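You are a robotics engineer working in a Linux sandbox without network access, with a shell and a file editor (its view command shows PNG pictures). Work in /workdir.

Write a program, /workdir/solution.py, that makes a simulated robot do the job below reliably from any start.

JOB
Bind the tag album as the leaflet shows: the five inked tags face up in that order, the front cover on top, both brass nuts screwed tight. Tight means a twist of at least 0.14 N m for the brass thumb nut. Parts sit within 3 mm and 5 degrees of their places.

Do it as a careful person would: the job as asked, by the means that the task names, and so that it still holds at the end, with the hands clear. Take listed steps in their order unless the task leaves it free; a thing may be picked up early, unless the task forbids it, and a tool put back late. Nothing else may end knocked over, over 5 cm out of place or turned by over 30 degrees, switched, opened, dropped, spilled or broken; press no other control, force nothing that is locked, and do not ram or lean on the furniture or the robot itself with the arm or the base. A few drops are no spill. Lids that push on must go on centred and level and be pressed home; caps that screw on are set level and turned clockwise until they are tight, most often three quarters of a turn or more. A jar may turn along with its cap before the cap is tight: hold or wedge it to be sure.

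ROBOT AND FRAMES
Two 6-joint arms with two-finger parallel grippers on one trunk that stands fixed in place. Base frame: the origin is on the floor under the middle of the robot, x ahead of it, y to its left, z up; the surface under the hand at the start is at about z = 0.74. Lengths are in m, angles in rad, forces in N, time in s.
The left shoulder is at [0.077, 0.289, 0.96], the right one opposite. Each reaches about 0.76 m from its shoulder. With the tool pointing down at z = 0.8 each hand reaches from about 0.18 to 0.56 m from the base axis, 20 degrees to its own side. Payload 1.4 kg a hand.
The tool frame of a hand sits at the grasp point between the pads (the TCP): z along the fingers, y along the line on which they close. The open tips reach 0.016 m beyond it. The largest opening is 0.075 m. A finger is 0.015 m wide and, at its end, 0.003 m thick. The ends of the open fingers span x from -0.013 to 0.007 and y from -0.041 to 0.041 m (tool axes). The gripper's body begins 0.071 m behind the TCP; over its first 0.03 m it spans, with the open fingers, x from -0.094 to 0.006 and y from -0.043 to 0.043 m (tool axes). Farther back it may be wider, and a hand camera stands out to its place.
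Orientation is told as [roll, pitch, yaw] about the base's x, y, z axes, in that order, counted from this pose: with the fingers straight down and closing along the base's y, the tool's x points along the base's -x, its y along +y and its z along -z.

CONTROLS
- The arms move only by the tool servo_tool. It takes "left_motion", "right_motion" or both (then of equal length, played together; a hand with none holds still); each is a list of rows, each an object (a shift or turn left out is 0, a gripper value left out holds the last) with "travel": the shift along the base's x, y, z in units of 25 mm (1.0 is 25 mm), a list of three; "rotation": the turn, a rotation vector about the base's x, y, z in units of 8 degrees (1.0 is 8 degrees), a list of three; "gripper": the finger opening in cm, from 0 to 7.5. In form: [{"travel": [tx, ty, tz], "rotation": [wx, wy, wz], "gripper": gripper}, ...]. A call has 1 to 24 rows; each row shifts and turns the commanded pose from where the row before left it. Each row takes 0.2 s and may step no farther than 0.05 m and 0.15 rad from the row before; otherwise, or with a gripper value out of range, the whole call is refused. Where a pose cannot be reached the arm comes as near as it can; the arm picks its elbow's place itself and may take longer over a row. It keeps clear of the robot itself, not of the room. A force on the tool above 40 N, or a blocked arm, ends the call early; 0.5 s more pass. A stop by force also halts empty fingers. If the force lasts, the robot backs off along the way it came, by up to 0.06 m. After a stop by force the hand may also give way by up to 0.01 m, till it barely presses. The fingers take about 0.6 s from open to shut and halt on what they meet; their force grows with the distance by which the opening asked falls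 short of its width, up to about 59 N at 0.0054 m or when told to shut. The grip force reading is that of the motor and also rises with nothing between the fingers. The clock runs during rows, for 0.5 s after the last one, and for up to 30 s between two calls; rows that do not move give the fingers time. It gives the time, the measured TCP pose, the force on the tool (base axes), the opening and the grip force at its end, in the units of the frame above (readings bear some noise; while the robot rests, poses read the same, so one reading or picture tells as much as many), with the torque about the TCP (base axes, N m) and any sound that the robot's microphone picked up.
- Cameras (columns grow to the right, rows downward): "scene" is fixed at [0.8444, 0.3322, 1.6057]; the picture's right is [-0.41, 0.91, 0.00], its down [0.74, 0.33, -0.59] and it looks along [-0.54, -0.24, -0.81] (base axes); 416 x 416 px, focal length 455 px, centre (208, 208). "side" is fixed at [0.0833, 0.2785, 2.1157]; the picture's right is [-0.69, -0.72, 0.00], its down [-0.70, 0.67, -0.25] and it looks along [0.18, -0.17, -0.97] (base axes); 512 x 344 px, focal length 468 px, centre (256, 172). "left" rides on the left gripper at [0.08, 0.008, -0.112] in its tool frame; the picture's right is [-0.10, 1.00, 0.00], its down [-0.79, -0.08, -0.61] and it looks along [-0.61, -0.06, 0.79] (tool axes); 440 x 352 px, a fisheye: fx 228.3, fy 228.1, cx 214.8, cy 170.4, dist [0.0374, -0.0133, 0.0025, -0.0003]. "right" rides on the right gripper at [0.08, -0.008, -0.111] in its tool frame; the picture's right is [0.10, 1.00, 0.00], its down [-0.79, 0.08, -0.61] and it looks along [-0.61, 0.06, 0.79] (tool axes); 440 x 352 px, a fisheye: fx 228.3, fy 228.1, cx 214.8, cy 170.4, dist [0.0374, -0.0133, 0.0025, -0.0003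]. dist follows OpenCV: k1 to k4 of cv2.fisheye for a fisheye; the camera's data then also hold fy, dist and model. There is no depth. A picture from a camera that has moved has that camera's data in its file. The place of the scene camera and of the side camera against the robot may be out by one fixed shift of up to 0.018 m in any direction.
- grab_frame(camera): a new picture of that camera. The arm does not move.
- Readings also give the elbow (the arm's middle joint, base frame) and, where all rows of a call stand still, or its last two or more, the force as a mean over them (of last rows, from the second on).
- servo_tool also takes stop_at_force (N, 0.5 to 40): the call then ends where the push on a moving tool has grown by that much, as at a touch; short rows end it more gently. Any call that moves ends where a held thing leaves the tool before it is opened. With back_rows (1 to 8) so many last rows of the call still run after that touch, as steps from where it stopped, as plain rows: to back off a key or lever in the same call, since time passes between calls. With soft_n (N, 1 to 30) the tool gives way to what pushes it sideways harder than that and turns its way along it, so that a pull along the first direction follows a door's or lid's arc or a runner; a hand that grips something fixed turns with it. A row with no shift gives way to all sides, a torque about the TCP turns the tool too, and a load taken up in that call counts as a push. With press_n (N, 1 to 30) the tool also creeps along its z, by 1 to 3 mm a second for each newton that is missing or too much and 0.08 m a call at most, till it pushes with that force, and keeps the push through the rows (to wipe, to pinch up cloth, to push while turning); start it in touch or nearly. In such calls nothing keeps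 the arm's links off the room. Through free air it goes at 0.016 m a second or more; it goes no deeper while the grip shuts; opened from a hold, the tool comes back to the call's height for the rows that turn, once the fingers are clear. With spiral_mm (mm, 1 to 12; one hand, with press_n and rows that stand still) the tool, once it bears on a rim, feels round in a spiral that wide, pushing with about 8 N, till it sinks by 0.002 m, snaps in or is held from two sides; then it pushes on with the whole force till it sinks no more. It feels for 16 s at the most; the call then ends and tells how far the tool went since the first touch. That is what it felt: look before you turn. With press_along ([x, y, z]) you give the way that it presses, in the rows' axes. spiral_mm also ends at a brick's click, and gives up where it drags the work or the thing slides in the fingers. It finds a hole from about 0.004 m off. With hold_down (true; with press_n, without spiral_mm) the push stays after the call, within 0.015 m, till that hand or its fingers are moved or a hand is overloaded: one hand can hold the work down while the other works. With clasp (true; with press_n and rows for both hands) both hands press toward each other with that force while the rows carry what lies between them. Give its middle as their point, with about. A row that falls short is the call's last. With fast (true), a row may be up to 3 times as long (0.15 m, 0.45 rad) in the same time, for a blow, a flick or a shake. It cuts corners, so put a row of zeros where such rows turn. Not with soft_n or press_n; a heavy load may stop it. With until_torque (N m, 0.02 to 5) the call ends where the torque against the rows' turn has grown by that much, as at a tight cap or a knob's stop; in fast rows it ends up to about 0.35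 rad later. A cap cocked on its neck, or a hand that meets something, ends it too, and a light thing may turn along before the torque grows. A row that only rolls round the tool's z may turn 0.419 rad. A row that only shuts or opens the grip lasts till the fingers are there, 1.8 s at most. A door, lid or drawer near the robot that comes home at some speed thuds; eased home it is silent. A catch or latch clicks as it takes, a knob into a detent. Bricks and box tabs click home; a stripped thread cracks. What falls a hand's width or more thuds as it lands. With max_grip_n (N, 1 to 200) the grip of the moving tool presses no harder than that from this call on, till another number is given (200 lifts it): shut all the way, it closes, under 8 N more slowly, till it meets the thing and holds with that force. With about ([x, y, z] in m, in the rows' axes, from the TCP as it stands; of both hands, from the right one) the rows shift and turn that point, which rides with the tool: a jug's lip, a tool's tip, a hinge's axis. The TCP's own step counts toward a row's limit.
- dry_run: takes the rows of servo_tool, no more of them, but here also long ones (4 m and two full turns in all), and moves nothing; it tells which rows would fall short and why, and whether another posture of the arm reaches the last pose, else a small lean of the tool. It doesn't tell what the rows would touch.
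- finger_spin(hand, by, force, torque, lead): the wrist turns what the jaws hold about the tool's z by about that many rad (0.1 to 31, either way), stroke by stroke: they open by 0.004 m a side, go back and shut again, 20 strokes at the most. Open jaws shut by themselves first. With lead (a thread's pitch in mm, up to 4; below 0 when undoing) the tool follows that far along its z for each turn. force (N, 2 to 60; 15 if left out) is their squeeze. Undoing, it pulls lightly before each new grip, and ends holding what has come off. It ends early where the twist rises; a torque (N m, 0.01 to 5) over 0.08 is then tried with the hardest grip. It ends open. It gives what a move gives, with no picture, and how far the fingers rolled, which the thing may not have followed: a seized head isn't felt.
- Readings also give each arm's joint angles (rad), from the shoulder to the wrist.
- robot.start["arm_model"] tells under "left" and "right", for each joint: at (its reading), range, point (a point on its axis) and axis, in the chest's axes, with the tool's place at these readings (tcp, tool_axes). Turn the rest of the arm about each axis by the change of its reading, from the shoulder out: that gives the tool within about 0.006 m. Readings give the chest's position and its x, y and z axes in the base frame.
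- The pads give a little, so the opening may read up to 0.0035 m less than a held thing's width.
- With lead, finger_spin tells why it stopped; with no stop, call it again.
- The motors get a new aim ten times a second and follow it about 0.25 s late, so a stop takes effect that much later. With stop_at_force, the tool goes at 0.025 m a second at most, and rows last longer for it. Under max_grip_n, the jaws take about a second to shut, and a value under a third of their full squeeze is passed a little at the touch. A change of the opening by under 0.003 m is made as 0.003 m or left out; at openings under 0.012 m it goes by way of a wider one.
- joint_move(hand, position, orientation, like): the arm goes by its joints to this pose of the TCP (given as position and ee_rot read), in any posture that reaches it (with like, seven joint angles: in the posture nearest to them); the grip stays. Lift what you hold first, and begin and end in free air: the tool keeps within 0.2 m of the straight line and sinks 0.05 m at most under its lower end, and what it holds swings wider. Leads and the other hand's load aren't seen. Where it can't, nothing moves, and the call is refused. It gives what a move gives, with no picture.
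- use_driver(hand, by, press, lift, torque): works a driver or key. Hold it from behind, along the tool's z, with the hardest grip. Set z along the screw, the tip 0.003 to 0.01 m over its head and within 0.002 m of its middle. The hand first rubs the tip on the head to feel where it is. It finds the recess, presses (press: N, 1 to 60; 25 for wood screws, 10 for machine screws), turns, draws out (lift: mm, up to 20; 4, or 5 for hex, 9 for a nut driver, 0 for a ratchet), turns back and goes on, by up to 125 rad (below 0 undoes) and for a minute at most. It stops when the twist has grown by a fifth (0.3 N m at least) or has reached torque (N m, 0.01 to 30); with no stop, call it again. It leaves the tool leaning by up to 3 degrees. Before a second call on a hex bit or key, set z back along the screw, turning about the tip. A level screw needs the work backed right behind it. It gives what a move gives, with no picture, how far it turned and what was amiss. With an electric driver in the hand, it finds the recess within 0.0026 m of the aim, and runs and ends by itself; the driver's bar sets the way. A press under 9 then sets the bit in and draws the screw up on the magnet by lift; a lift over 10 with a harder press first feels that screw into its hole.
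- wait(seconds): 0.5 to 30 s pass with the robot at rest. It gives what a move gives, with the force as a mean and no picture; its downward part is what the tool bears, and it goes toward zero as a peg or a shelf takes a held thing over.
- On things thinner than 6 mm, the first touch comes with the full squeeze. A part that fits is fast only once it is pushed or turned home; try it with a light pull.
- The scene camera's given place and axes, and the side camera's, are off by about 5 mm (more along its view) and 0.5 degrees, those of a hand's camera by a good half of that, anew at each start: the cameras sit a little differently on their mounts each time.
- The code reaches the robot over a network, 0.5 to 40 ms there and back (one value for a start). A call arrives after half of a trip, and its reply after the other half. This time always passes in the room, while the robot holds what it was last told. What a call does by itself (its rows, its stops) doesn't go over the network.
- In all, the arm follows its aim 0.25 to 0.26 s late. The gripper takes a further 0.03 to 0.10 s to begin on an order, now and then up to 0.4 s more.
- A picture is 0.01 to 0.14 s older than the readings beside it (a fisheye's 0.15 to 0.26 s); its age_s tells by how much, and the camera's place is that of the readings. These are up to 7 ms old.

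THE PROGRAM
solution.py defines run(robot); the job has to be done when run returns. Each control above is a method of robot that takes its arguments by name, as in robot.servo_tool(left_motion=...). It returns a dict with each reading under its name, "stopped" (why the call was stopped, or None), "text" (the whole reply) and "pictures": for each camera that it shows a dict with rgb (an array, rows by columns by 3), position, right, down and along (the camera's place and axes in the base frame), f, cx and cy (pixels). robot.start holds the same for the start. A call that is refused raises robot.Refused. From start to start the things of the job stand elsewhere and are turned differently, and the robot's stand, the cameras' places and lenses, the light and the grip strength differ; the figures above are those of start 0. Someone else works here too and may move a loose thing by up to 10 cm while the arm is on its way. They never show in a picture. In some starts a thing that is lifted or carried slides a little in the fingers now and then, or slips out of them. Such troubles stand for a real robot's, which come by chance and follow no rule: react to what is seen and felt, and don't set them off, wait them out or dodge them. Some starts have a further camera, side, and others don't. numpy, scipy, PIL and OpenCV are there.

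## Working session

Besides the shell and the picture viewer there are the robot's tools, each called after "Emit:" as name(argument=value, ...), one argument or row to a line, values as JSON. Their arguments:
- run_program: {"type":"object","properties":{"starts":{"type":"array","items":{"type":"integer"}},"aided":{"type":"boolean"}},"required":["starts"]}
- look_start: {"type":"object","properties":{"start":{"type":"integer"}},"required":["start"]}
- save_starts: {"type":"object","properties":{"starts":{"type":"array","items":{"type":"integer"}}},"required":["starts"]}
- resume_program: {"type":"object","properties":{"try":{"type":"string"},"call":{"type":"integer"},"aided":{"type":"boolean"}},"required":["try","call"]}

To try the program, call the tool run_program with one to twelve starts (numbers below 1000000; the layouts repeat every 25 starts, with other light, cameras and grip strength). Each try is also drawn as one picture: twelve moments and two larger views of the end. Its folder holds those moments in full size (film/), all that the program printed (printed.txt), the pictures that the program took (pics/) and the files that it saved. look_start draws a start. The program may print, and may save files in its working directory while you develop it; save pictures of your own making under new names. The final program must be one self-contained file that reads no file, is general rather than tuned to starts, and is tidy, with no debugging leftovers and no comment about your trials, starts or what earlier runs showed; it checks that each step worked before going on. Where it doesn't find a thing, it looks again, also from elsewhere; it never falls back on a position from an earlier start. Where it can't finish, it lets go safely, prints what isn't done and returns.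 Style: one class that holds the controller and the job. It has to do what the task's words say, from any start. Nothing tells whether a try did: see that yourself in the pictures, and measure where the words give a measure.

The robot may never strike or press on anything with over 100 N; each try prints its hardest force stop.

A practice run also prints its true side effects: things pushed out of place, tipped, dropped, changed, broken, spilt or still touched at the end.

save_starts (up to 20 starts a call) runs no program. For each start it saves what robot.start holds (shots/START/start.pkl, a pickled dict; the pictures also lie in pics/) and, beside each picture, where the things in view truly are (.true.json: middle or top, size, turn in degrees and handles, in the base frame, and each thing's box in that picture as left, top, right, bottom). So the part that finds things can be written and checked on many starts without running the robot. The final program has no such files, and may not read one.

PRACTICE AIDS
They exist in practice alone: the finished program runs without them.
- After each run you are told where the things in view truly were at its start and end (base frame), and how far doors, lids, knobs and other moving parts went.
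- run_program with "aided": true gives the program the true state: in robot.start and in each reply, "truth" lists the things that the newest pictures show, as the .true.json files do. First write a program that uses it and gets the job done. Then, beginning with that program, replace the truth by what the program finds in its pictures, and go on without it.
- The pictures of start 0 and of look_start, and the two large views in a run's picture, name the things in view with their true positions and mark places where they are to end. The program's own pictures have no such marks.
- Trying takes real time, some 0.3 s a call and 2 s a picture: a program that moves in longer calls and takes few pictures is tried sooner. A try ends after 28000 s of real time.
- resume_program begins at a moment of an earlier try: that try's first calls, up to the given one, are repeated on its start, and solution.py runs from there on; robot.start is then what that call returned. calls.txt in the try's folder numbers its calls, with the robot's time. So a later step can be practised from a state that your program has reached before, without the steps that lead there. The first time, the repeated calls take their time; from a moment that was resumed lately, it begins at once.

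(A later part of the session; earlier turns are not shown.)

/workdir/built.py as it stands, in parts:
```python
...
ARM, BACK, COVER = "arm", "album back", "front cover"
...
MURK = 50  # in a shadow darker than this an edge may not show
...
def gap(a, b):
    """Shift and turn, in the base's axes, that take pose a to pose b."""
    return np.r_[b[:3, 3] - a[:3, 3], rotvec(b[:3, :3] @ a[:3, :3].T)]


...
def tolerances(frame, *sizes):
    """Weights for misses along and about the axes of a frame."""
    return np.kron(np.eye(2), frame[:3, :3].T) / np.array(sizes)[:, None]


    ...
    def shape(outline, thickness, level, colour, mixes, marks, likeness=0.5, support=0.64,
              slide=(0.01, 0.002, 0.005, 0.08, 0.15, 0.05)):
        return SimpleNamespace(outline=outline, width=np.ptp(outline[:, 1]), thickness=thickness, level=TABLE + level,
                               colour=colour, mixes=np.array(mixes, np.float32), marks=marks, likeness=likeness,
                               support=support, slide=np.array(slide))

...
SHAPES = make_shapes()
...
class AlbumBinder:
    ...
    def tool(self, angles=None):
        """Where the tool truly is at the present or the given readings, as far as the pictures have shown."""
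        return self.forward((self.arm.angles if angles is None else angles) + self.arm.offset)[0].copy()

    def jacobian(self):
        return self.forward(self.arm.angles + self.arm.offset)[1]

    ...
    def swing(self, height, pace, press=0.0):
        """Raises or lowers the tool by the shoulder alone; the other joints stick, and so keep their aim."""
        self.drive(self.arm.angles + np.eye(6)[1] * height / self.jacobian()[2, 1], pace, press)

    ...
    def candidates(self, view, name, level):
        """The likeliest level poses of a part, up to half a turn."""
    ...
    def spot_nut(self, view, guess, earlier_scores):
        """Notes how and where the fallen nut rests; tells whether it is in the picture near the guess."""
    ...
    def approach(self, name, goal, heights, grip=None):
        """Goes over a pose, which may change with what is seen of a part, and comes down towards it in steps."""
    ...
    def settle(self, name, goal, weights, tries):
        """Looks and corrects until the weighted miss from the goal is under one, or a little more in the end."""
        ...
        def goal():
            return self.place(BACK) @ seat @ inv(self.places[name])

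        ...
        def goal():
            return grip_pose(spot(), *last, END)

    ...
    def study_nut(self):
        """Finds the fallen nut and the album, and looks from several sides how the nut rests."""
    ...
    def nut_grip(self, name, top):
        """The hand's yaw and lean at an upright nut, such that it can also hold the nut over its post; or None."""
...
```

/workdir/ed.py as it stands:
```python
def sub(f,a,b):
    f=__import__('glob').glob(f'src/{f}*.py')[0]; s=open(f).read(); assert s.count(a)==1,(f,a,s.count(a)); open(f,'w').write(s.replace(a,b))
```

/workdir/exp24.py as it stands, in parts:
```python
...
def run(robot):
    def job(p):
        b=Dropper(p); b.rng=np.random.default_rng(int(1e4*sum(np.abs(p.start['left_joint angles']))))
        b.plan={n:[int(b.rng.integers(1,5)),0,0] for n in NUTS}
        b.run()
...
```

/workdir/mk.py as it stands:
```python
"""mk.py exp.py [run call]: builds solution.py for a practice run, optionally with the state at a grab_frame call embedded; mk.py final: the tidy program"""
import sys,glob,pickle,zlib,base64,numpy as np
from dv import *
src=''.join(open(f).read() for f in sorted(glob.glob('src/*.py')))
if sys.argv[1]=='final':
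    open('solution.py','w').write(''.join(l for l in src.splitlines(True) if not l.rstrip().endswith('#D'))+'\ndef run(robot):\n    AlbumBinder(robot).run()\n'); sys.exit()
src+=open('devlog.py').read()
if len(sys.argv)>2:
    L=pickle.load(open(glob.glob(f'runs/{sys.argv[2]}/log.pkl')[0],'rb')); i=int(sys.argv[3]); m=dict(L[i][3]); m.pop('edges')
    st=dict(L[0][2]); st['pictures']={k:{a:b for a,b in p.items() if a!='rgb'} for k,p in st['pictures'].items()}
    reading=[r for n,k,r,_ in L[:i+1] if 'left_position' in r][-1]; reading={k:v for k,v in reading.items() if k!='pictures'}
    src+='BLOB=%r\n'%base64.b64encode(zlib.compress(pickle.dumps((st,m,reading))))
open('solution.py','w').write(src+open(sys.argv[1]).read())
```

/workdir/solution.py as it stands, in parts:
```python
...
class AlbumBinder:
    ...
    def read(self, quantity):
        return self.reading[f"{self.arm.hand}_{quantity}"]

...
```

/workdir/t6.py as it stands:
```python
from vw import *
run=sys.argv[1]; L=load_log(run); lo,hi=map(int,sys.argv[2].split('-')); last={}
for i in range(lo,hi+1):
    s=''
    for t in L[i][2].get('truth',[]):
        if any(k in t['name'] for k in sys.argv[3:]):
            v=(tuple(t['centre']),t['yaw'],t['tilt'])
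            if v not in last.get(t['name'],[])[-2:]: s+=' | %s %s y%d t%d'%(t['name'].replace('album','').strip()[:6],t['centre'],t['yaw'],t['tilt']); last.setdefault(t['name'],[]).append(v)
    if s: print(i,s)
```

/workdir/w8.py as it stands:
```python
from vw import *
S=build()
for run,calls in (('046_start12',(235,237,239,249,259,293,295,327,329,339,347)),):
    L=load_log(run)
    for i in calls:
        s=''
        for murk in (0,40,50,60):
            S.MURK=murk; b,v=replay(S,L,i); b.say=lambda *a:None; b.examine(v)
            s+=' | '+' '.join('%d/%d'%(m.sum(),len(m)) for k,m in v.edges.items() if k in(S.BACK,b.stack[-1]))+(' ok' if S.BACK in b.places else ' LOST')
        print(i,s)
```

View /workdir/v/a.png

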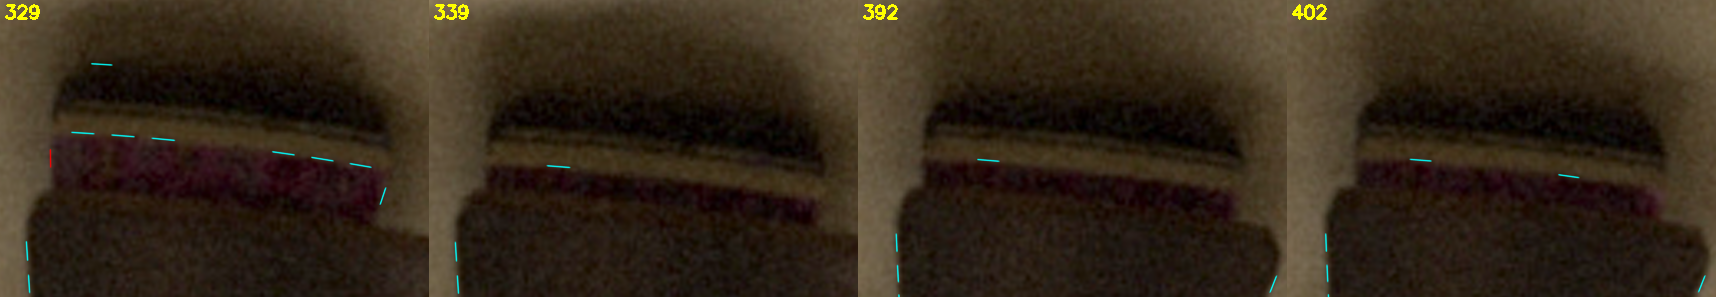

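```bash
cd /workdir && export OMP_NUM_THREADS=1 && python - <<'E'
from ed import sub
sub('20','''        lit = colours[:, np.abs(steps) < 4].mean(2).max(1) > MURK
''','''        light = colours[:, np.abs(steps) < 4].mean(2).max(1)
        if shape.colour != "brown":  # a change of hue can be trusted in shadow too
            fall *= (70 / np.clip(light, 28, 70))[:, None]
''')
sub('20',"lit=lit[keep], free=clear[keep] > 0.5, jacobian=jacobian[keep], side=side,\n                     owner","lit=light[keep] > MURK, free=clear[keep] > 0.5, jacobian=jacobian[keep],\n                     side=side, owner")
E
python w8.py; sed -n '/^310 /,$p' runs/046_start10/notes.txt | grep -v "settle\|signs\| lower \|refit\| try \|spot" | sed 's/\[.*, .*\]//' | cut -c1-130 | sed -n '/== put_nut/,$p' | head -60;  grep -v "settle\|signs\| lower \|refit\| try \|spot" runs/046_start10/notes.txt | sed 's/\[.*, .*\]//' | cut -c1-130 | sed -n '/== put_nut/,$p' | head -60
```

```text
235  | 0/8 17/17 ok | 0/0 17/17 ok | 0/0 17/17 ok | 0/0 17/17 ok
237  | 0/8 12/12 ok | 0/0 12/12 ok | 0/0 12/12 ok | 0/0 12/12 ok
239  | 0/8 9/12 ok | 0/0 9/9 ok | 0/0 9/9 ok | 0/0 9/9 ok
249  | 1/8 10/10 ok | 1/1 10/10 ok | 1/1 10/10 ok | 1/1 10/10 ok
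259  | 0/8 9/10 ok | 0/0 9/9 ok | 0/0 9/9 ok | 0/0 9/9 ok
293  | 1/8 9/11 ok | 1/1 9/9 ok | 1/1 9/9 ok | 1/1 9/9 ok
295  | 1/8 9/11 ok | 1/1 9/9 ok | 1/1 9/9 ok | 1/1 9/9 ok
327  | 0/8 9/10 ok | 0/0 9/10 ok | 0/0 9/9 ok | 0/0 9/9 ok
329  | 1/8 9/10 ok | 1/1 9/9 ok | 1/1 9/9 ok | 1/1 9/9 ok
339  | 0/8 8/8 ok | 0/0 8/8 ok | 0/0 8/8 ok | 0/0 8/8 ok
347  | 0/8 9/9 ok | 0/0 9/9 ok | 0/0 9/9 ok | 0/0 9/9 ok
292 343s r == put_nut first nut
295 347s r nut grip 0 0.25
302 355s r grip first nut 0.0189 20.9
306 361s r DROP first nut [421.4 -66.8 842.2]
308 364s r MISHAP dropped first nut
323 388s r rests 0 
324 389s r nut grip 0 0.25
324 389s r nut grip 0 0.25
331 398s r grip first nut 0.019 20.7
335 404s r DROP first nut [412.6 -67.9 824.7]
337 407s r MISHAP dropped first nut
352 430s r rests 1 
353 431s r tip 0.1 0.6 -1.57 -0.7 0
366 446s r grip fallen nut 0.0182 22.4
398 483s r MISHAP the hand does not come to rest at the album back
414 510s r rests 0 
415 511s r nut grip 0 0.25
415 511s r nut grip 0 0.25
417 513s r lost first nut 10 24
417 513s r MISHAP the first nut is not where it was
434 538s r rests 0 
435 538s r nut grip 0 0.25
435 538s r nut grip 0 0.25
464 564s r MISHAP the hand does not come to rest at the first nut
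482 591s r rests 0 
483 592s r nut grip 0 0.25
483 592s r nut grip 0 0.25
498 608s r grip first nut 0.0189 21.5
504 613s r DROP first nut [355.  -22.7 802.9]
506 616s r MISHAP dropped first nut
522 640s r rests 7 
523 641s r tip -0.92 0.15 1.57 0.15 0
552 678s r MISHAP the hand does not come to rest at the fallen nut
570 708s r rests 0 
571 709s r nut grip 1.0 0.55
571 709s r nut grip 1.0 0.55
575 714s r lost first nut 9 24
575 714s r MISHAP the first nut is not where it was
591 741s r rests 0 
592 742s r nut grip 1.0 0.55
592 742s r nut grip 1.0 0.55
596 747s r lost first nut 10 24
596 747s r MISHAP the first nut is not where it was
612 774s r rests 0 
613 775s r nut grip 1.0 0.55
613 775s r nut grip 1.0 0.55
617 780s r lost first nut 0 24
617 780s r MISHAP the first nut is not where it was
617 780s r == back_off False
620 785s r == park
```

```bash
cd /workdir && export OMP_NUM_THREADS=1 && python t6.py 046_start10 335-620 nut | cut -c1-100 | awk '{k=$0; sub(/^[0-9]+ /,"",k); print}' | head -50; sed -n '/^366 /,/^398 /p' runs/046_start10/notes.txt | grep settle | sed -n '1p;4p;12p';  sed -n '/^435 /,/^464 /p' runs/046_start10/notes.txt | grep settle | sed -n '1p;4p;12p'; sed -n '/^523 /,/^552 /p' runs/046_start10/notes.txt | grep settle | sed -n '1p;4p;12p'; python vw.py 046_start10 365,369,375,397,414,417,441,463,522,531,570,575 -b 60,20,380,260 -s 1.2 -c 4
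```

```text
335  | brass  [0.47, -0.081, 0.746] y-78 t180 | brass  [0.409, -0.045, 0.812] y151 t17
336  | brass  [0.412, -0.039, 0.768] y153 t0
337  | brass  [0.47, -0.081, 0.746] y-78 t180
366  | brass  [0.472, -0.079, 0.746] y-64 t179 | brass  [0.412, -0.039, 0.768] y153 t0
367  | brass  [0.466, -0.082, 0.81] y-64 t180
368  | brass  [0.397, -0.03, 0.801] y-146 t110 | brass  [0.412, -0.039, 0.768] y153 t0
369  | brass  [0.397, -0.029, 0.801] y-147 t109
371  | brass  [0.395, -0.03, 0.778] y-146 t108 | brass  [0.412, -0.039, 0.768] y153 t0
373  | brass  [0.399, -0.026, 0.773] y-146 t108
376  | brass  [0.399, -0.025, 0.773] y-146 t107 | brass  [0.412, -0.039, 0.768] y153 t0
378  | brass  [0.398, -0.025, 0.773] y-147 t107 | brass  [0.411, -0.038, 0.768] y153 t0
380  | brass  [0.398, -0.024, 0.773] y-147 t108
382  | brass  [0.397, -0.024, 0.773] y-147 t108 | brass  [0.411, -0.038, 0.768] y153 t0
386  | brass  [0.397, -0.023, 0.773] y-147 t109
388  | brass  [0.396, -0.023, 0.773] y-148 t109 | brass  [0.411, -0.038, 0.768] y153 t0
390  | brass  [0.41, -0.037, 0.768] y153 t0
391  | brass  [0.396, -0.023, 0.773] y-148 t109
394  | brass  [0.395, -0.023, 0.773] y-149 t109 | brass  [0.41, -0.037, 0.768] y153 t0
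396  | brass  [0.396, -0.025, 0.773] y-147 t106 | brass  [0.41, -0.038, 0.768] y153 t0
398  | brass  [0.41, -0.037, 0.768] y153 t0
399  | brass  [0.396, -0.028, 0.772] y-141 t90 | brass  [0.41, -0.038, 0.768] y153 t0
438  | brass  [0.399, -0.025, 0.772] y-143 t95
440  | brass  [0.396, -0.03, 0.772] y-134 t88 | brass  [0.411, -0.038, 0.768] y155 t0
446  | brass  [0.395, -0.03, 0.772] y-134 t88
448  | brass  [0.395, -0.03, 0.772] y-135 t89 | brass  [0.411, -0.038, 0.768] y155 t0
450  | brass  [0.395, -0.03, 0.772] y-136 t89
454  | brass  [0.395, -0.03, 0.772] y-137 t89 | brass  [0.411, -0.038, 0.768] y155 t0
456  | brass  [0.395, -0.03, 0.772] y-138 t90
462  | brass  [0.395, -0.031, 0.772] y-138 t90 | brass  [0.411, -0.038, 0.768] y155 t0
464  | brass  [0.394, -0.031, 0.772] y-138 t90
465  | brass  [0.395, -0.031, 0.772] y-138 t90 | brass  [0.411, -0.038, 0.768] y155 t0
466  | brass  [0.394, -0.031, 0.772] y-138 t90 | brass  [0.41, -0.038, 0.768] y155 t0
486  | brass  [0.395, -0.03, 0.772] y-138 t90
488  | brass  [0.394, -0.032, 0.772] y37 t86 | brass  [0.41, -0.038, 0.768] y155 t0
494  | brass  [0.392, -0.033, 0.772] y49 t90
496  | brass  [0.391, -0.034, 0.772] y50 t90 | brass  [0.41, -0.038, 0.768] y155 t0
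498  | brass  [0.39, -0.037, 0.772] y-118 t86 | brass  [0.41, -0.037, 0.768] y153 t0
500  | brass  [0.38, -0.048, 0.772] y-130 t86 | brass  [0.402, -0.043, 0.805] y153 t2
502  | brass  [0.356, -0.003, 0.815] y162 t1
503  | brass  [0.38, -0.048, 0.772] y-130 t86
504  | brass  [0.35, -0.009, 0.791] y162 t1
505  | brass  [0.308, -0.014, 0.75] y29 t90
506  | brass  [0.38, -0.048, 0.772] y-130 t86
530  | brass  [0.381, -0.048, 0.772] y-130 t86 | brass  [0.308, -0.014, 0.75] y29 t90
553  | brass  [0.398, -0.043, 0.747] y180 t13
554  | brass  [0.398, -0.043, 0.747] y179 t12 | brass  [0.308, -0.014, 0.75] y29 t90
574  | brass  [0.395, -0.043, 0.747] y-172 t16
595  | brass  [0.395, -0.043, 0.747] y-172 t15 | brass  [0.308, -0.014, 0.75] y29 t90
597  | brass  [0.395, -0.043, 0.747] y-171 t13
375 458s r settle 0 5.86 [ -3.5  -1.9  -8.5 -15.    7.6   1.8]
381 465s r settle 3 5.86 [ -2.7  -2.4  -8.6 -17.2   7.8  22.6]
397 481s r settle 11 5.87 [-1.1 -1.1 -8.7 -0.5 62.6 41.2]
441 545s r settle 0 4.02 [ -4.6  -2.5  -3.  -10.9   8.8   1.3]
447 550s r settle 3 3.96 [-4.9 -2.7 -2.1 -7.9  3.4 17. ]
463 562s r settle 11 3.26 [ -3.5  -1.9  -2.3 -36.6  41.9  21.7]
529 650s r settle 0 11.24 [  3.    1.8 -16.6   6.  -11.   -1.3]
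535 656s r settle 3 11.37 [  1.    3.4 -16.9  10.5 -21.6 -24.3]
551 676s r settle 11 11.45 [  5.1   2.7 -16.5  -7.5 -17.3   7. ]
```

View /workdir/v/a.png

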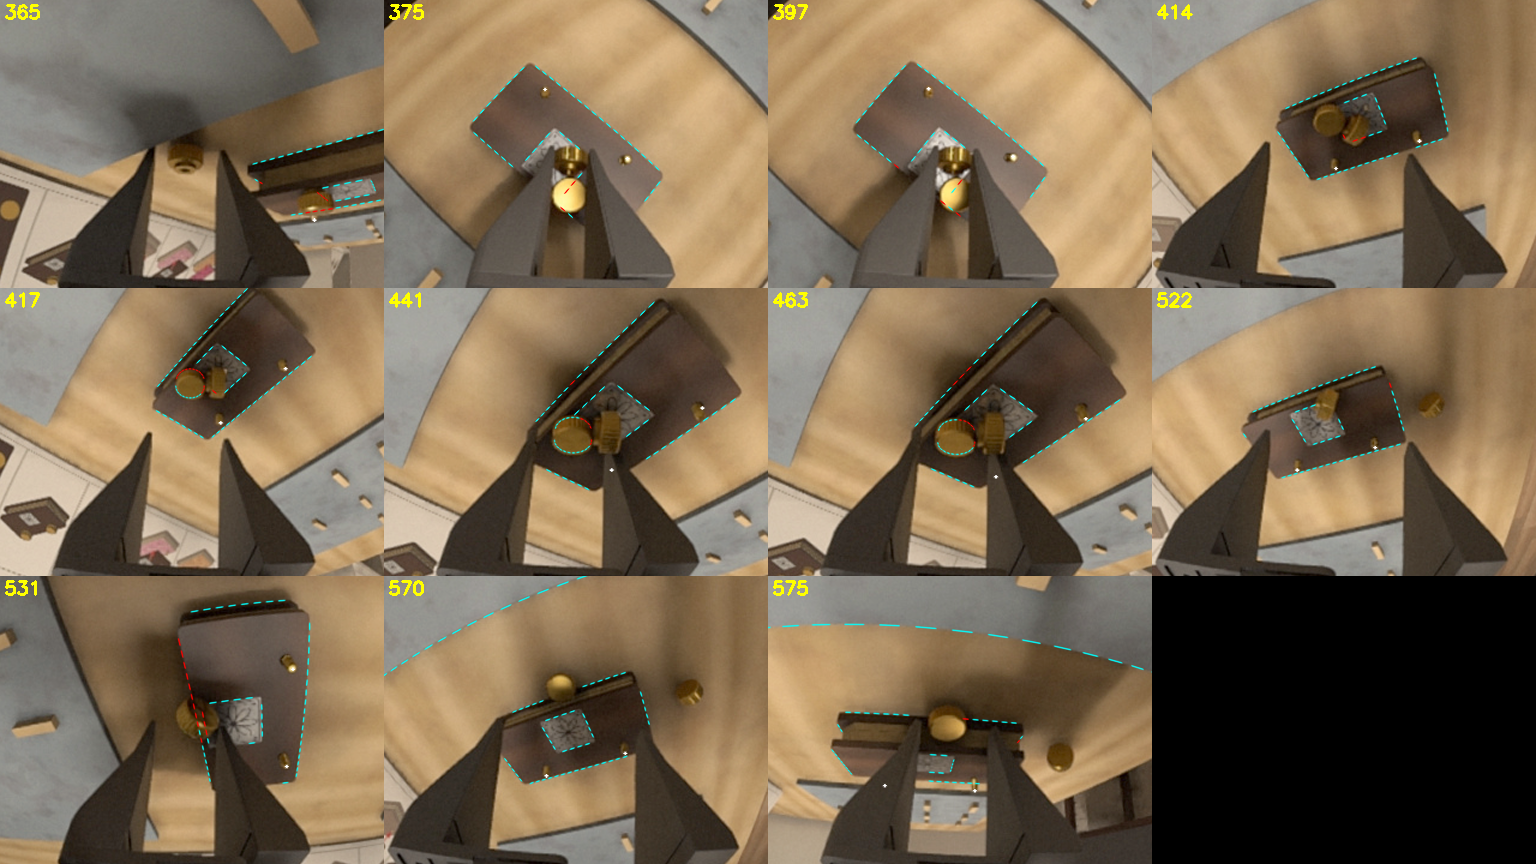

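```bash
cd /workdir && export OMP_NUM_THREADS=1 && grep -v "settle\|signs\| lower \|refit\| try \|spot" runs/046_start8/notes.txt | sed 's/\[.*, .*\]//' | cut -c1-110 | sed -n '/== put_nut/,$p' | uniq | head -82; grep rests runs/046_start8/notes.txt | tail -2
```

```text
313 369s r == put_nut first nut
316 373s r nut grip 0 0.25
323 381s r grip first nut 0.0187 20.3
327 387s r DROP first nut [ 449.5 -141.6  826.7]
329 391s r MISHAP dropped first nut
344 415s r rests 0 
345 416s r nut grip 0 0.25
354 426s r grip first nut 0.0188 21.1
358 431s r DROP first nut [ 478.3 -167.5  831.7]
360 434s r MISHAP dropped first nut
375 457s r rests 1 
376 458s r tip -0.37 0.6 -1.57 -0.7 0
383 468s r grip fallen nut 0.019 22.0
412 511s r rests 1 
413 512s r tip -0.22 0.6 -1.57 -0.7 0
436 536s r grip fallen nut 0.0189 22.7
468 579s r MISHAP the hand does not come to rest at the album back
484 605s r rests 17 
485 606s r tip -1.46 0.6 -1.57 -0.7 1
497 623s r grip fallen nut 0.0 29.0
497 623s r MISHAP the fingers missed the fallen nut
514 650s r rests 16 
515 651s r tip -1.73 0.6 -1.57 -0.7 0
525 667s r grip fallen nut 0.019 20.5
550 705s r rests 1 
551 706s r tip 0.05 0.6 -1.57 -0.7 0
560 717s r grip fallen nut 0.0187 21.4
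592 756s r MISHAP the hand does not come to rest at the album back
608 782s r rests 0 
609 783s r nut grip 0 0.25
630 803s r grip first nut 0.0189 21.2
636 808s r DROP first nut [337.3 -29.  799.7]
638 812s r MISHAP dropped first nut
654 836s r rests 1 
655 836s r tip 0.07 0.6 -1.57 -0.7 0
666 850s r grip fallen nut 0.0181 22.2
667 ! servo_tool stopped in row 3 (right hand): the held thing left the tool; the commanded pose is now the me
667 852s r MISHAP the right arm stopped early (stopped in row 3 (right hand): the held thing left the tool; th
683 876s r rests 1 
684 877s r tip 0.09 0.6 -1.57 -0.7 0
693 889s r grip fallen nut 0.0181 22.0
725 924s r MISHAP the hand does not come to rest at the album back
741 951s r rests 16 
742 952s r tip -1.73 0.6 -1.57 -0.7 0
752 967s r grip fallen nut 0.0191 22.6
779 1007s r rests 0 
780 1008s r nut grip 0 0.25
787 1017s r grip first nut 0.0189 21.0
813 1041s r pull -3.5 8.8
826 1055s r pull 3.8 7.3
841 1071s r pull 0.9 7.0
858 1087s r pull 0.5 7.2
869 1099s r pull -2.3 7.5
876 1107s r pull -2.0 7.4
883 1120s r MISHAP the first nut does not go onto the posts
898 1142s r rests 0 
899 1142s r nut grip 0 0.25
910 1154s r grip first nut 0.0188 20.2
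926 1169s r pull -2.6 1.0
929 1174s r == put_nut second nut
937 1187s r nut grip 0 0.45
948 1200s r grip second nut 0.019 21.8
952 1206s r DROP second nut [333.7 -45.7 831.5]
954 1210s r MISHAP dropped second nut
969 1234s r rests 1 
970 1234s r tip -0.0 0.6 -1.57 -0.7 0
977 1244s r grip fallen nut 0.0187 22.5
1003 1285s r rests 16 
1004 1286s r tip -1.68 0.6 -1.57 -0.7 0
1016 1303s r grip fallen nut 0.0196 22.0
1041 1342s r rests 0 
1042 1343s r nut grip 0 0.25
1071 1371s r grip second nut 0.0184 22.2
1075 1376s r DROP second nut [378.9 -73.9 835.3]
1077 1380s r MISHAP dropped second nut
1092 1403s r rests 0 
1093 1404s r nut grip 0 0.25
1102 1414s r grip second nut 0.0191 22.4
1108 1420s r DROP second nut [400.1 -31.4 797.6]
1110 1424s r MISHAP dropped second nut
1126 1447s r rests 0 
1127 1448s r nut grip 0 0.25
1237 1602s r rests 0 [0, -61, -74, -91, -102, -103, -97, -91, -71, -55, -43, -41, -48, -64, -78, -98, -110, -109, -104, -91, -75, -55, -33, -31, -45, -64]
1258 1632s r rests 0 [0, -54, -74, -90, -100, -101, -97, -82, -60, -46, -34, -23, -32, -42, -59, -91, -106, -103, -97, -83, -68, -47, -27, -21, -40, -58]
```

```bash
cd /workdir && export OMP_NUM_THREADS=1 && python t6.py 046_start8 383-725 nut | cut -c1-60 | awk '{t=$NF; if (t!=p) print; p=t}' | head -40; for r in 436,468 560,592 693,725; do sed -n "/^${r%,*} /,/^${r#*,} /p" runs/046_start8/notes.txt | grep settle | sed -n '1p;6p'; done; python vw.py 046_start8 390,394,449,467,573,706,795,807,811,1237,1240,1242 -b 100,40,340,240 -s 1.6 -c 4
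```

```text
383  | brass  [0.523, -0.15, 0.754] y138 t180 | brass  [0.46
384  | brass  [0.521, -0.15, 0.812] y138 t179
385  | brass  [0.443, -0.102, 0.811] y100 t141 | brass  [0.4
387  | brass  [0.375, -0.048, 0.812] y48 t107
389  | brass  [0.372, -0.048, 0.788] y48 t106 | brass  [0.46
391  | brass  [0.371, -0.048, 0.775] y48 t106
394  | brass  [0.376, -0.046, 0.776] y47 t105 | brass  [0.46
396  | brass  [0.374, -0.047, 0.774] y47 t105
398  | brass  [0.379, -0.047, 0.772] y41 t86 | brass  [0.469
437  | brass  [0.466, -0.096, 0.81] y81 t179
438  | brass  [0.379, -0.047, 0.772] y41 t86 | brass  [0.37,
441  | brass  [0.379, -0.044, 0.773] y36 t98 | brass  [0.371
443  | brass  [0.378, -0.043, 0.773] y34 t106 | brass  [0.36
446  | brass  [0.382, -0.042, 0.773] y31 t104 | brass  [0.37
452  | brass  [0.383, -0.04, 0.773] y23 t122 | brass  [0.37,
454  | brass  [0.384, -0.041, 0.773] y24 t118 | brass  [0.37
460  | brass  [0.391, -0.046, 0.772] y42 t91 | brass  [0.38,
462  | brass  [0.389, -0.043, 0.773] y31 t112 | brass  [0.37
464  | brass  [0.39, -0.044, 0.773] y34 t107 | brass  [0.377
466  | brass  [0.39, -0.045, 0.773] y34 t108
468  | brass  [0.39, -0.044, 0.773] y32 t113 | brass  [0.376
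469  | brass  [0.395, -0.047, 0.772] y-156 t86 | brass  [0.3
525  | brass  [0.402, -0.038, 0.772] y-147 t90
526  | brass  [0.4, -0.04, 0.81] y-147 t90 | brass  [0.372, 
527  | brass  [0.382, -0.054, 0.809] y-169 t16
529  | brass  [0.372, -0.05, 0.779] y-169 t15 | brass  [0.37
531  | brass  [0.374, -0.048, 0.77] y-169 t15
534  | brass  [0.373, -0.048, 0.77] y-169 t15 | brass  [0.37
536  | brass  [0.375, -0.05, 0.768] y-169 t0
556  | brass  [0.376, -0.05, 0.768] y-169 t0 | brass  [0.372
560  | brass  [0.372, -0.02, 0.769] y41 t180
561  | brass  [0.376, -0.05, 0.768] y-169 t0 | brass  [0.368
562  | brass  [0.379, -0.051, 0.817] y-53 t106
563  | brass  [0.376, -0.05, 0.768] y-169 t0 | brass  [0.38,
565  | brass  [0.368, -0.048, 0.785] y-55 t106
566  | brass  [0.376, -0.05, 0.768] y-169 t0
567  | brass  [0.377, -0.048, 0.77] y-170 t12 | brass  [0.37
574  | brass  [0.372, -0.043, 0.785] y-54 t104
575  | brass  [0.376, -0.048, 0.77] y-170 t15
576  | brass  [0.376, -0.047, 0.77] y-169 t15 | brass  [0.37
445 548s r settle 0 13.52 [  3.6  -3.8 -20.1 -39.6 -30.6   9.7]
455 561s r settle 5 10.66 [  4.6 -10.6 -14.8 -59.6  12.   31.7]
569 729s r settle 0 6.27 [  0.6  -2.9  -9.3 -25.8  -5.9   3.6]
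579 740s r settle 5 5.81 [  2.2  -4.4  -8.3 -21.8 -11.2  13.4]
702 901s r settle 0 4.14 [-0.1 -1.4 -6.2 -8.1 -1.   4.3]
712 911s r settle 5 4.06 [  0.1  -1.9  -6.  -12.4  -4.2  14.2]
```

View /workdir/v/a.png

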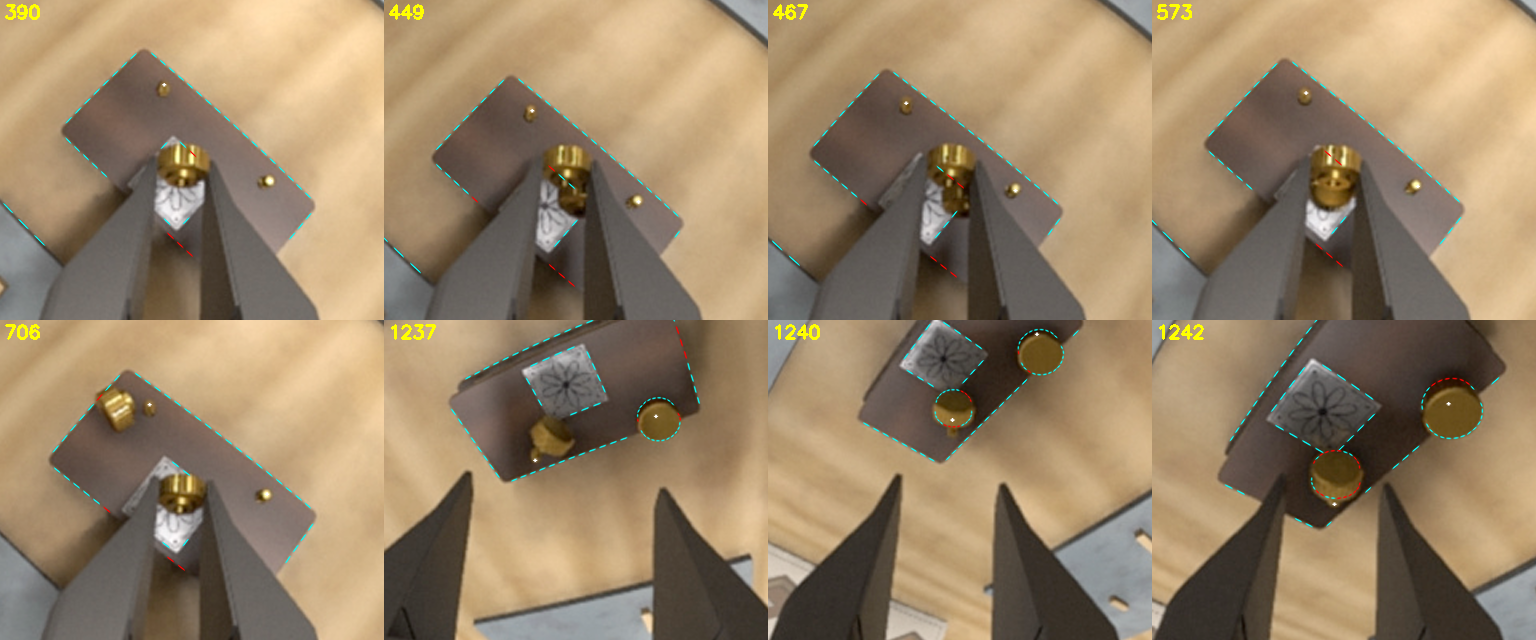

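```bash
cd /workdir && export OMP_NUM_THREADS=1 && python t6.py 046_start8 779-830 nut back | cut -c1-160 | head -24; sed -n "/^787 /,/^826 /p" runs/046_start8/notes.txt | grep -v settle | cut -c1-120; grep -n "does not go" runs/046_start7/notes.txt | cut -c1-60; grep "pull\|grip s\|rests" runs/046_start7/notes.txt | tail -14 | cut -c1-60 | tr '\n' ';'; python vw.py 046_start8 786,788,790,807,810,812,909,911,921 -b 140,80,300,200 -s 2.2 -c 5
```

```text
779  | back [0.379, -0.043, 0.755] y-87 t0 | brass  [0.335, -0.037, 0.772] y179 t86 | brass  [0.385, -0.052, 0.768] y-136 t0
787  | brass  [0.385, -0.053, 0.768] y-136 t0
788  | brass  [0.335, -0.037, 0.772] y179 t86
789  | brass  [0.383, -0.054, 0.806] y-136 t0
791  | brass  [0.343, -0.028, 0.816] y-129 t0
792  | brass  [0.335, -0.037, 0.772] y179 t86
793  | brass  [0.345, -0.028, 0.79] y-129 t0
795  | brass  [0.336, -0.036, 0.773] y-160 t73 | brass  [0.348, -0.024, 0.784] y-129 t1
797  | brass  [0.336, -0.035, 0.773] y-156 t72 | brass  [0.347, -0.024, 0.784] y-130 t1
799  | brass  [0.341, -0.039, 0.772] y167 t86 | brass  [0.346, -0.025, 0.784] y-130 t0
801  | brass  [0.341, -0.039, 0.772] y169 t83 | brass  [0.345, -0.025, 0.779] y-131 t8
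803  | brass  [0.341, -0.039, 0.772] y170 t82 | brass  [0.345, -0.025, 0.779] y-131 t9
805  | brass  [0.341, -0.038, 0.772] y173 t75 | brass  [0.346, -0.024, 0.778] y-133 t16
807  | brass  [0.341, -0.038, 0.772] y174 t75 | brass  [0.347, -0.023, 0.778] y-133 t16
809  | brass  [0.341, -0.039, 0.771] y-175 t43 | brass  [0.349, -0.021, 0.775] y-134 t17
811  | brass  [0.343, -0.037, 0.77] y-173 t31 | brass  [0.35, -0.02, 0.78] y-134 t16
812  | brass  [0.352, -0.018, 0.784] y-134 t16
813  | brass  [0.343, -0.037, 0.77] y-173 t31
814  | brass  [0.351, -0.019, 0.796] y-134 t16
815  | brass  [0.344, -0.037, 0.77] y-165 t22 | brass  [0.344, -0.025, 0.785] y-133 t16
817  | brass  [0.344, -0.037, 0.77] y-165 t23 | brass  [0.345, -0.026, 0.785] y-131 t16
819  | brass  [0.344, -0.038, 0.77] y-163 t26 | brass  [0.347, -0.026, 0.784] y-131 t16
821  | brass  [0.345, -0.038, 0.77] y-163 t25 | brass  [0.347, -0.025, 0.783] y-132 t18
823  | brass  [0.345, -0.038, 0.77] y-164 t27 | brass  [0.349, -0.025, 0.783] y-133 t22
787 1017s r grip first nut 0.0189 21.0
800 1028s r lower 0 [2.3 2.  7.1] 0.0 0 [-0.2, -0.2, -0.9]
802 1030s r lower 1 [2.5 2.2 2.2] 0.3 0 [-2.1, -1.7, 5.0]
804 1032s r lower 2 [2.6 2.4 2.2] 0.4 1 [-2.1, -1.5, 5.7]
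806 1034s r lower 3 [ 3.9  4.1 -0.5] 1.0 0 [-2.0, -0.6, 5.1]
808 1035s r lower 4 [ 3.9  4.2 -0.5] 1.0 1 [-1.6, -0.2, 4.4]
810 1037s r lower 5 [ 6.   6.4 -3.5] 1.0 0 [-1.0, -2.1, 5.0]
813 1041s r pull -3.5 8.8
818 1046s r lower 0 [2.4 2.1 6.5] 0.0 0 [0.5, 1.3, -0.9]
820 1049s r lower 1 [3.9 2.  5.6] 0.0 1 [-1.7, -2.3, 8.2]
822 1051s r lower 2 [4.4 2.3 5.1] 0.0 2 [-1.7, -1.8, 9.8]
824 1053s r lower 3 [6.3 3.2 3.8] 0.2 3 [-1.0, -2.8, 9.1]
826 1055s r pull 3.8 7.3
412:762 977s r MISHAP the second nut does not go onto the po
573 751s r rests 16 [-109, -132, -62, -35, -24, -26, -39, -6;609 806s r rests 0 [0, -47, -43, -41, -40, -36, -48, -50, -4;621 819s r grip second nut 0.0186 22.5;649 856s r rests 0 [0, -42, -100, -105, -110, -105, -95, -79;657 866s r grip second nut 0.0192 21.4;681 890s r pull -2.7 4.9;693 903s r pull -2.5 8.3;708 918s r pull -2.7 7.6;725 935s r pull -1.7 7.6;740 950s r pull -1.5 7.0;755 964s r pull -1.4 6.5;777 1000s r rests 0 [0, -43, -114, -120, -129, -129, -128, -;787 1012s r grip second nut 0.0192 21.6;803 1028s r pull -2.0 -0.1;
```

View /workdir/v/a.png

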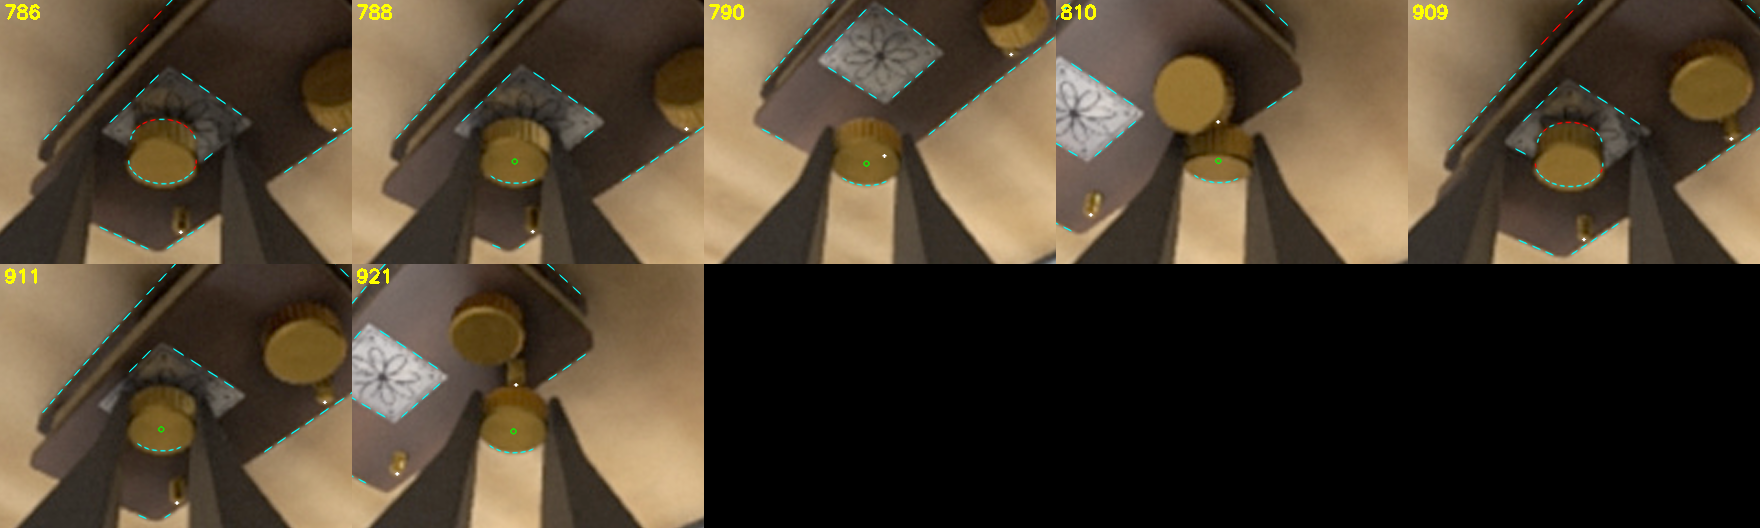

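```bash
cd /workdir && export OMP_NUM_THREADS=1 && python - <<'E'
from ed import sub
sub('30','''            for place in self.candidates(view, name, SHAPES[name].level):
                if self.spot_nut(view, place, 0):
''','''            last = self.hints.get(name, self.tool())
            for place in sorted(self.candidates(view, name, SHAPES[name].level),
                                key=lambda place: np.linalg.norm(gap(last, place)[:2])):
                if self.spot_nut(view, place, 0):
''')
sub('40','''        self.approach(BACK, goal, (0.04, 0.015, 0.002))
        self.settle(BACK, goal, tolerances(np.eye(4), 0.003, 0.003, 0.0015, 0.08, 0.08, 0.08), 12)
        self.swing(-0.004, 0.01, press=0.3)
''','''        self.approach(BACK, goal, (0.04, 0.015, 0.008))
        self.swing(gap(self.tool(), goal())[2] - 0.003, 0.01, press=0.3)
''')
sub('40','''        for _ in range(6):
            centre, upright = self.study_nut()''','''        for moves in range(6):
            centre, upright = self.study_nut()''')
sub('40','''            if upright and (seated or self.nut_grip(name, top)):
''','''            if upright and (seated or (moves or self.mishaps % 2) and self.nut_grip(name, top)):
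''')
sub('40','''        """Sees to a nut that may have fallen until the hand holds it upright or it is found sitting on a post."""
''','''        """Sees to a nut that may have fallen until the hand holds it upright or it is found sitting on a post.

        After every other mishap, even one that seems upright is first brought to where it is seen best.
        """
''')
E
python t6.py 046_start7 600-712 nut back | cut -c1-160 | head -30; sed -n "/^621 /,/^708 /p" runs/046_start7/notes.txt | grep -v "settle\|spot\|signs\| try" | cut -c1-120 | head -30; python vw.py 046_start7 656,658,660,670,674,676,678,786,788,798 -b 140,80,300,200 -s 2.2 -c 5
```

```text
600  | back [0.423, -0.08, 0.755] y-88 t0 | brass  [0.426, -0.09, 0.768] y-150 t0 | brass  [0.389, -0.063, 0.774] y87 t0
615  | brass  [0.389, -0.063, 0.773] y87 t0
616  | brass  [0.426, -0.09, 0.768] y-150 t0
619  | brass  [0.389, -0.063, 0.774] y87 t0
621  | back [0.422, -0.076, 0.755] y-87 t0 | brass  [0.426, -0.091, 0.768] y-149 t0 | brass  [0.387, -0.06, 0.774] y88 t0
623  | brass  [0.424, -0.092, 0.804] y-149 t1
625  | brass  [0.448, -0.059, 0.814] y-147 t1 | brass  [0.387, -0.06, 0.774] y88 t0
627  | brass  [0.452, -0.055, 0.79] y-147 t0
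629  | brass  [0.454, -0.054, 0.784] y-148 t1 | brass  [0.387, -0.06, 0.774] y88 t0
631  | brass  [0.454, -0.055, 0.784] y-148 t1
632  | brass  [0.459, -0.054, 0.772] y-135 t49 | brass  [0.387, -0.06, 0.774] y88 t0
633  | brass  [0.461, -0.051, 0.77] y-129 t21
657  | brass  [0.461, -0.052, 0.77] y-129 t20 | brass  [0.387, -0.06, 0.774] y88 t0
659  | back [0.421, -0.077, 0.755] y-87 t0 | brass  [0.458, -0.054, 0.806] y-129 t21 | brass  [0.386, -0.06, 0.774] y88 t0
661  | brass  [0.451, -0.057, 0.821] y-129 t20
663  | brass  [0.45, -0.058, 0.791] y-130 t21 | brass  [0.386, -0.06, 0.774] y88 t0
665  | brass  [0.451, -0.054, 0.784] y-130 t20
667  | brass  [0.452, -0.055, 0.784] y-129 t20 | brass  [0.386, -0.06, 0.774] y88 t0
669  | brass  [0.45, -0.057, 0.777] y-128 t21 | brass  [0.386, -0.06, 0.773] y88 t0
671  | brass  [0.45, -0.056, 0.777] y-128 t21
675  | brass  [0.451, -0.056, 0.774] y-128 t19 | brass  [0.386, -0.06, 0.773] y88 t0
677  | brass  [0.452, -0.055, 0.779] y-129 t19 | brass  [0.386, -0.061, 0.774] y88 t0
679  | brass  [0.453, -0.055, 0.779] y-129 t19
682  | brass  [0.452, -0.055, 0.792] y-129 t19 | brass  [0.386, -0.061, 0.774] y88 t0
683  | brass  [0.451, -0.053, 0.782] y-130 t18
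685  | brass  [0.452, -0.055, 0.782] y-128 t18 | brass  [0.386, -0.061, 0.774] y88 t0
687  | brass  [0.45, -0.056, 0.776] y-128 t19
689  | back [0.42, -0.077, 0.755] y-87 t0 | brass  [0.45, -0.056, 0.774] y-128 t19 | brass  [0.385, -0.061, 0.773] y88 t0
691  | brass  [0.452, -0.055, 0.779] y-128 t18 | brass  [0.385, -0.061, 0.774] y88 t0
692  | brass  [0.453, -0.054, 0.783] y-128 t18
621 819s r grip second nut 0.0186 22.5
622 819s r refit album back 32 61 64
631 828s r DROP second nut [439.1 -46.7 795.3]
633 832s r MISHAP dropped second nut
642 844s r refit album back 63 69 73
647 853s r refit album back 60 63 82
649 856s r refit album back 58 59 82
649 856s r rests 0 [0, -42, -100, -105, -110, -105, -95, -79, -65, -49, -48, -60, -73, -74, -73, -80, -98, -112, -109, -
650 857s r nut grip 0 0.25
650 857s r nut grip 0 0.25
654 862s r refit album back 50 53 60
654 862s r refit second nut 15 16 24
656 864s r refit album back 58 60 65
656 864s r refit second nut 12 12 24
657 866s r grip second nut 0.0192 21.4
658 866s r refit album back 57 61 67
660 868s r refit album back 52 62 67
668 876s r lower 0 [1.5 1.2 6. ] 0.0 0 [-0.1, -0.1, -0.8]
670 878s r lower 1 [-0.7 -0.1 -0.1] 0.1 0 [-1.6, -1.6, 3.1]
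672 879s r lower 2 [-0.5 -0.1  0. ] 0.2 1 [-3.6, -1.7, 2.9]
674 881s r lower 3 [-0.3  0.2 -0.3] 0.1 2 [-1.8, -0.3, 4.5]
676 883s r lower 4 [ 0.9  0.5 -2.7] 0.6 0 [-2.3, -1.7, 5.5]
681 890s r pull -2.7 4.9
686 896s r lower 0 [2.1 1.4 4.9] 0.0 0 [0.5, -0.2, 0.5]
688 898s r lower 1 [ 0.8  0.6 -1.3] 0.1 0 [-2.7, -2.3, 1.6]
690 899s r lower 2 [ 0.9  0.4 -2.5] 0.1 1 [-2.0, -1.6, 4.2]
693 903s r pull -2.5 8.3
698 909s r lower 0 [1.2 1.  6.9] 0.0 0 [1.0, -0.2, -1.1]
700 911s r lower 1 [-0.9 -0.3  0.3] 0.1 0 [-2.9, -2.4, 2.8]
702 912s r lower 2 [-0.8 -0.1  0.2] 0.1 1 [-2.9, -1.2, 3.1]
```

View /workdir/v/a.png

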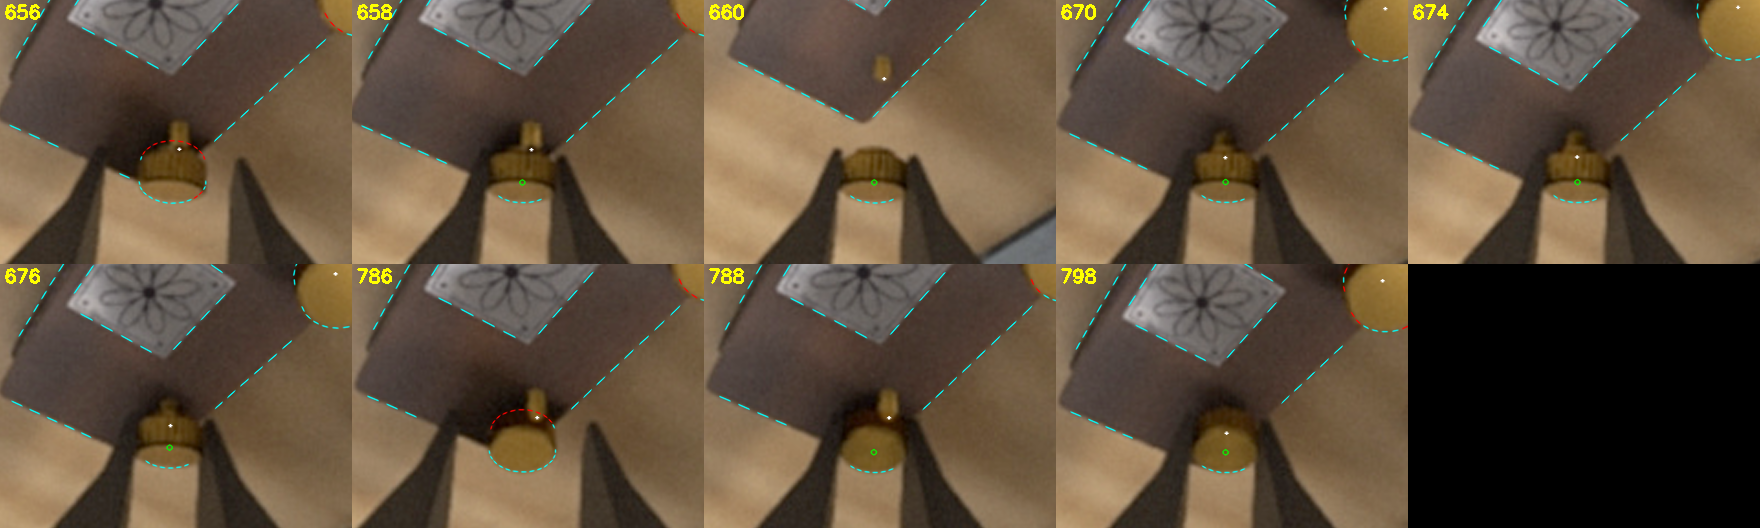

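```bash
cd /workdir && export OMP_NUM_THREADS=1 && python - <<'E'
from ed import sub
sub('40','(moves or self.mishaps % 2) and','(moves or self.mishaps % 2 == 0) and')
sub('40','''        After every other mishap, even one that seems upright is first brought to where it is seen best.
''','''        One that seems upright may yet lean on an edge, so it is taken as it stands only after every other mishap.
''')
E
sed -i 's/b.plan={n:\[int(b.rng.integers(1,5)),0,0\] for n in NUTS}/b.plan={n:[int(b.rng.integers(0,5)),0] for n in NUTS}/' exp24.py && python mk.py exp24.py && python -c "import ast;ast.parse(open('solution.py').read())"
```

```text
(no output)
```

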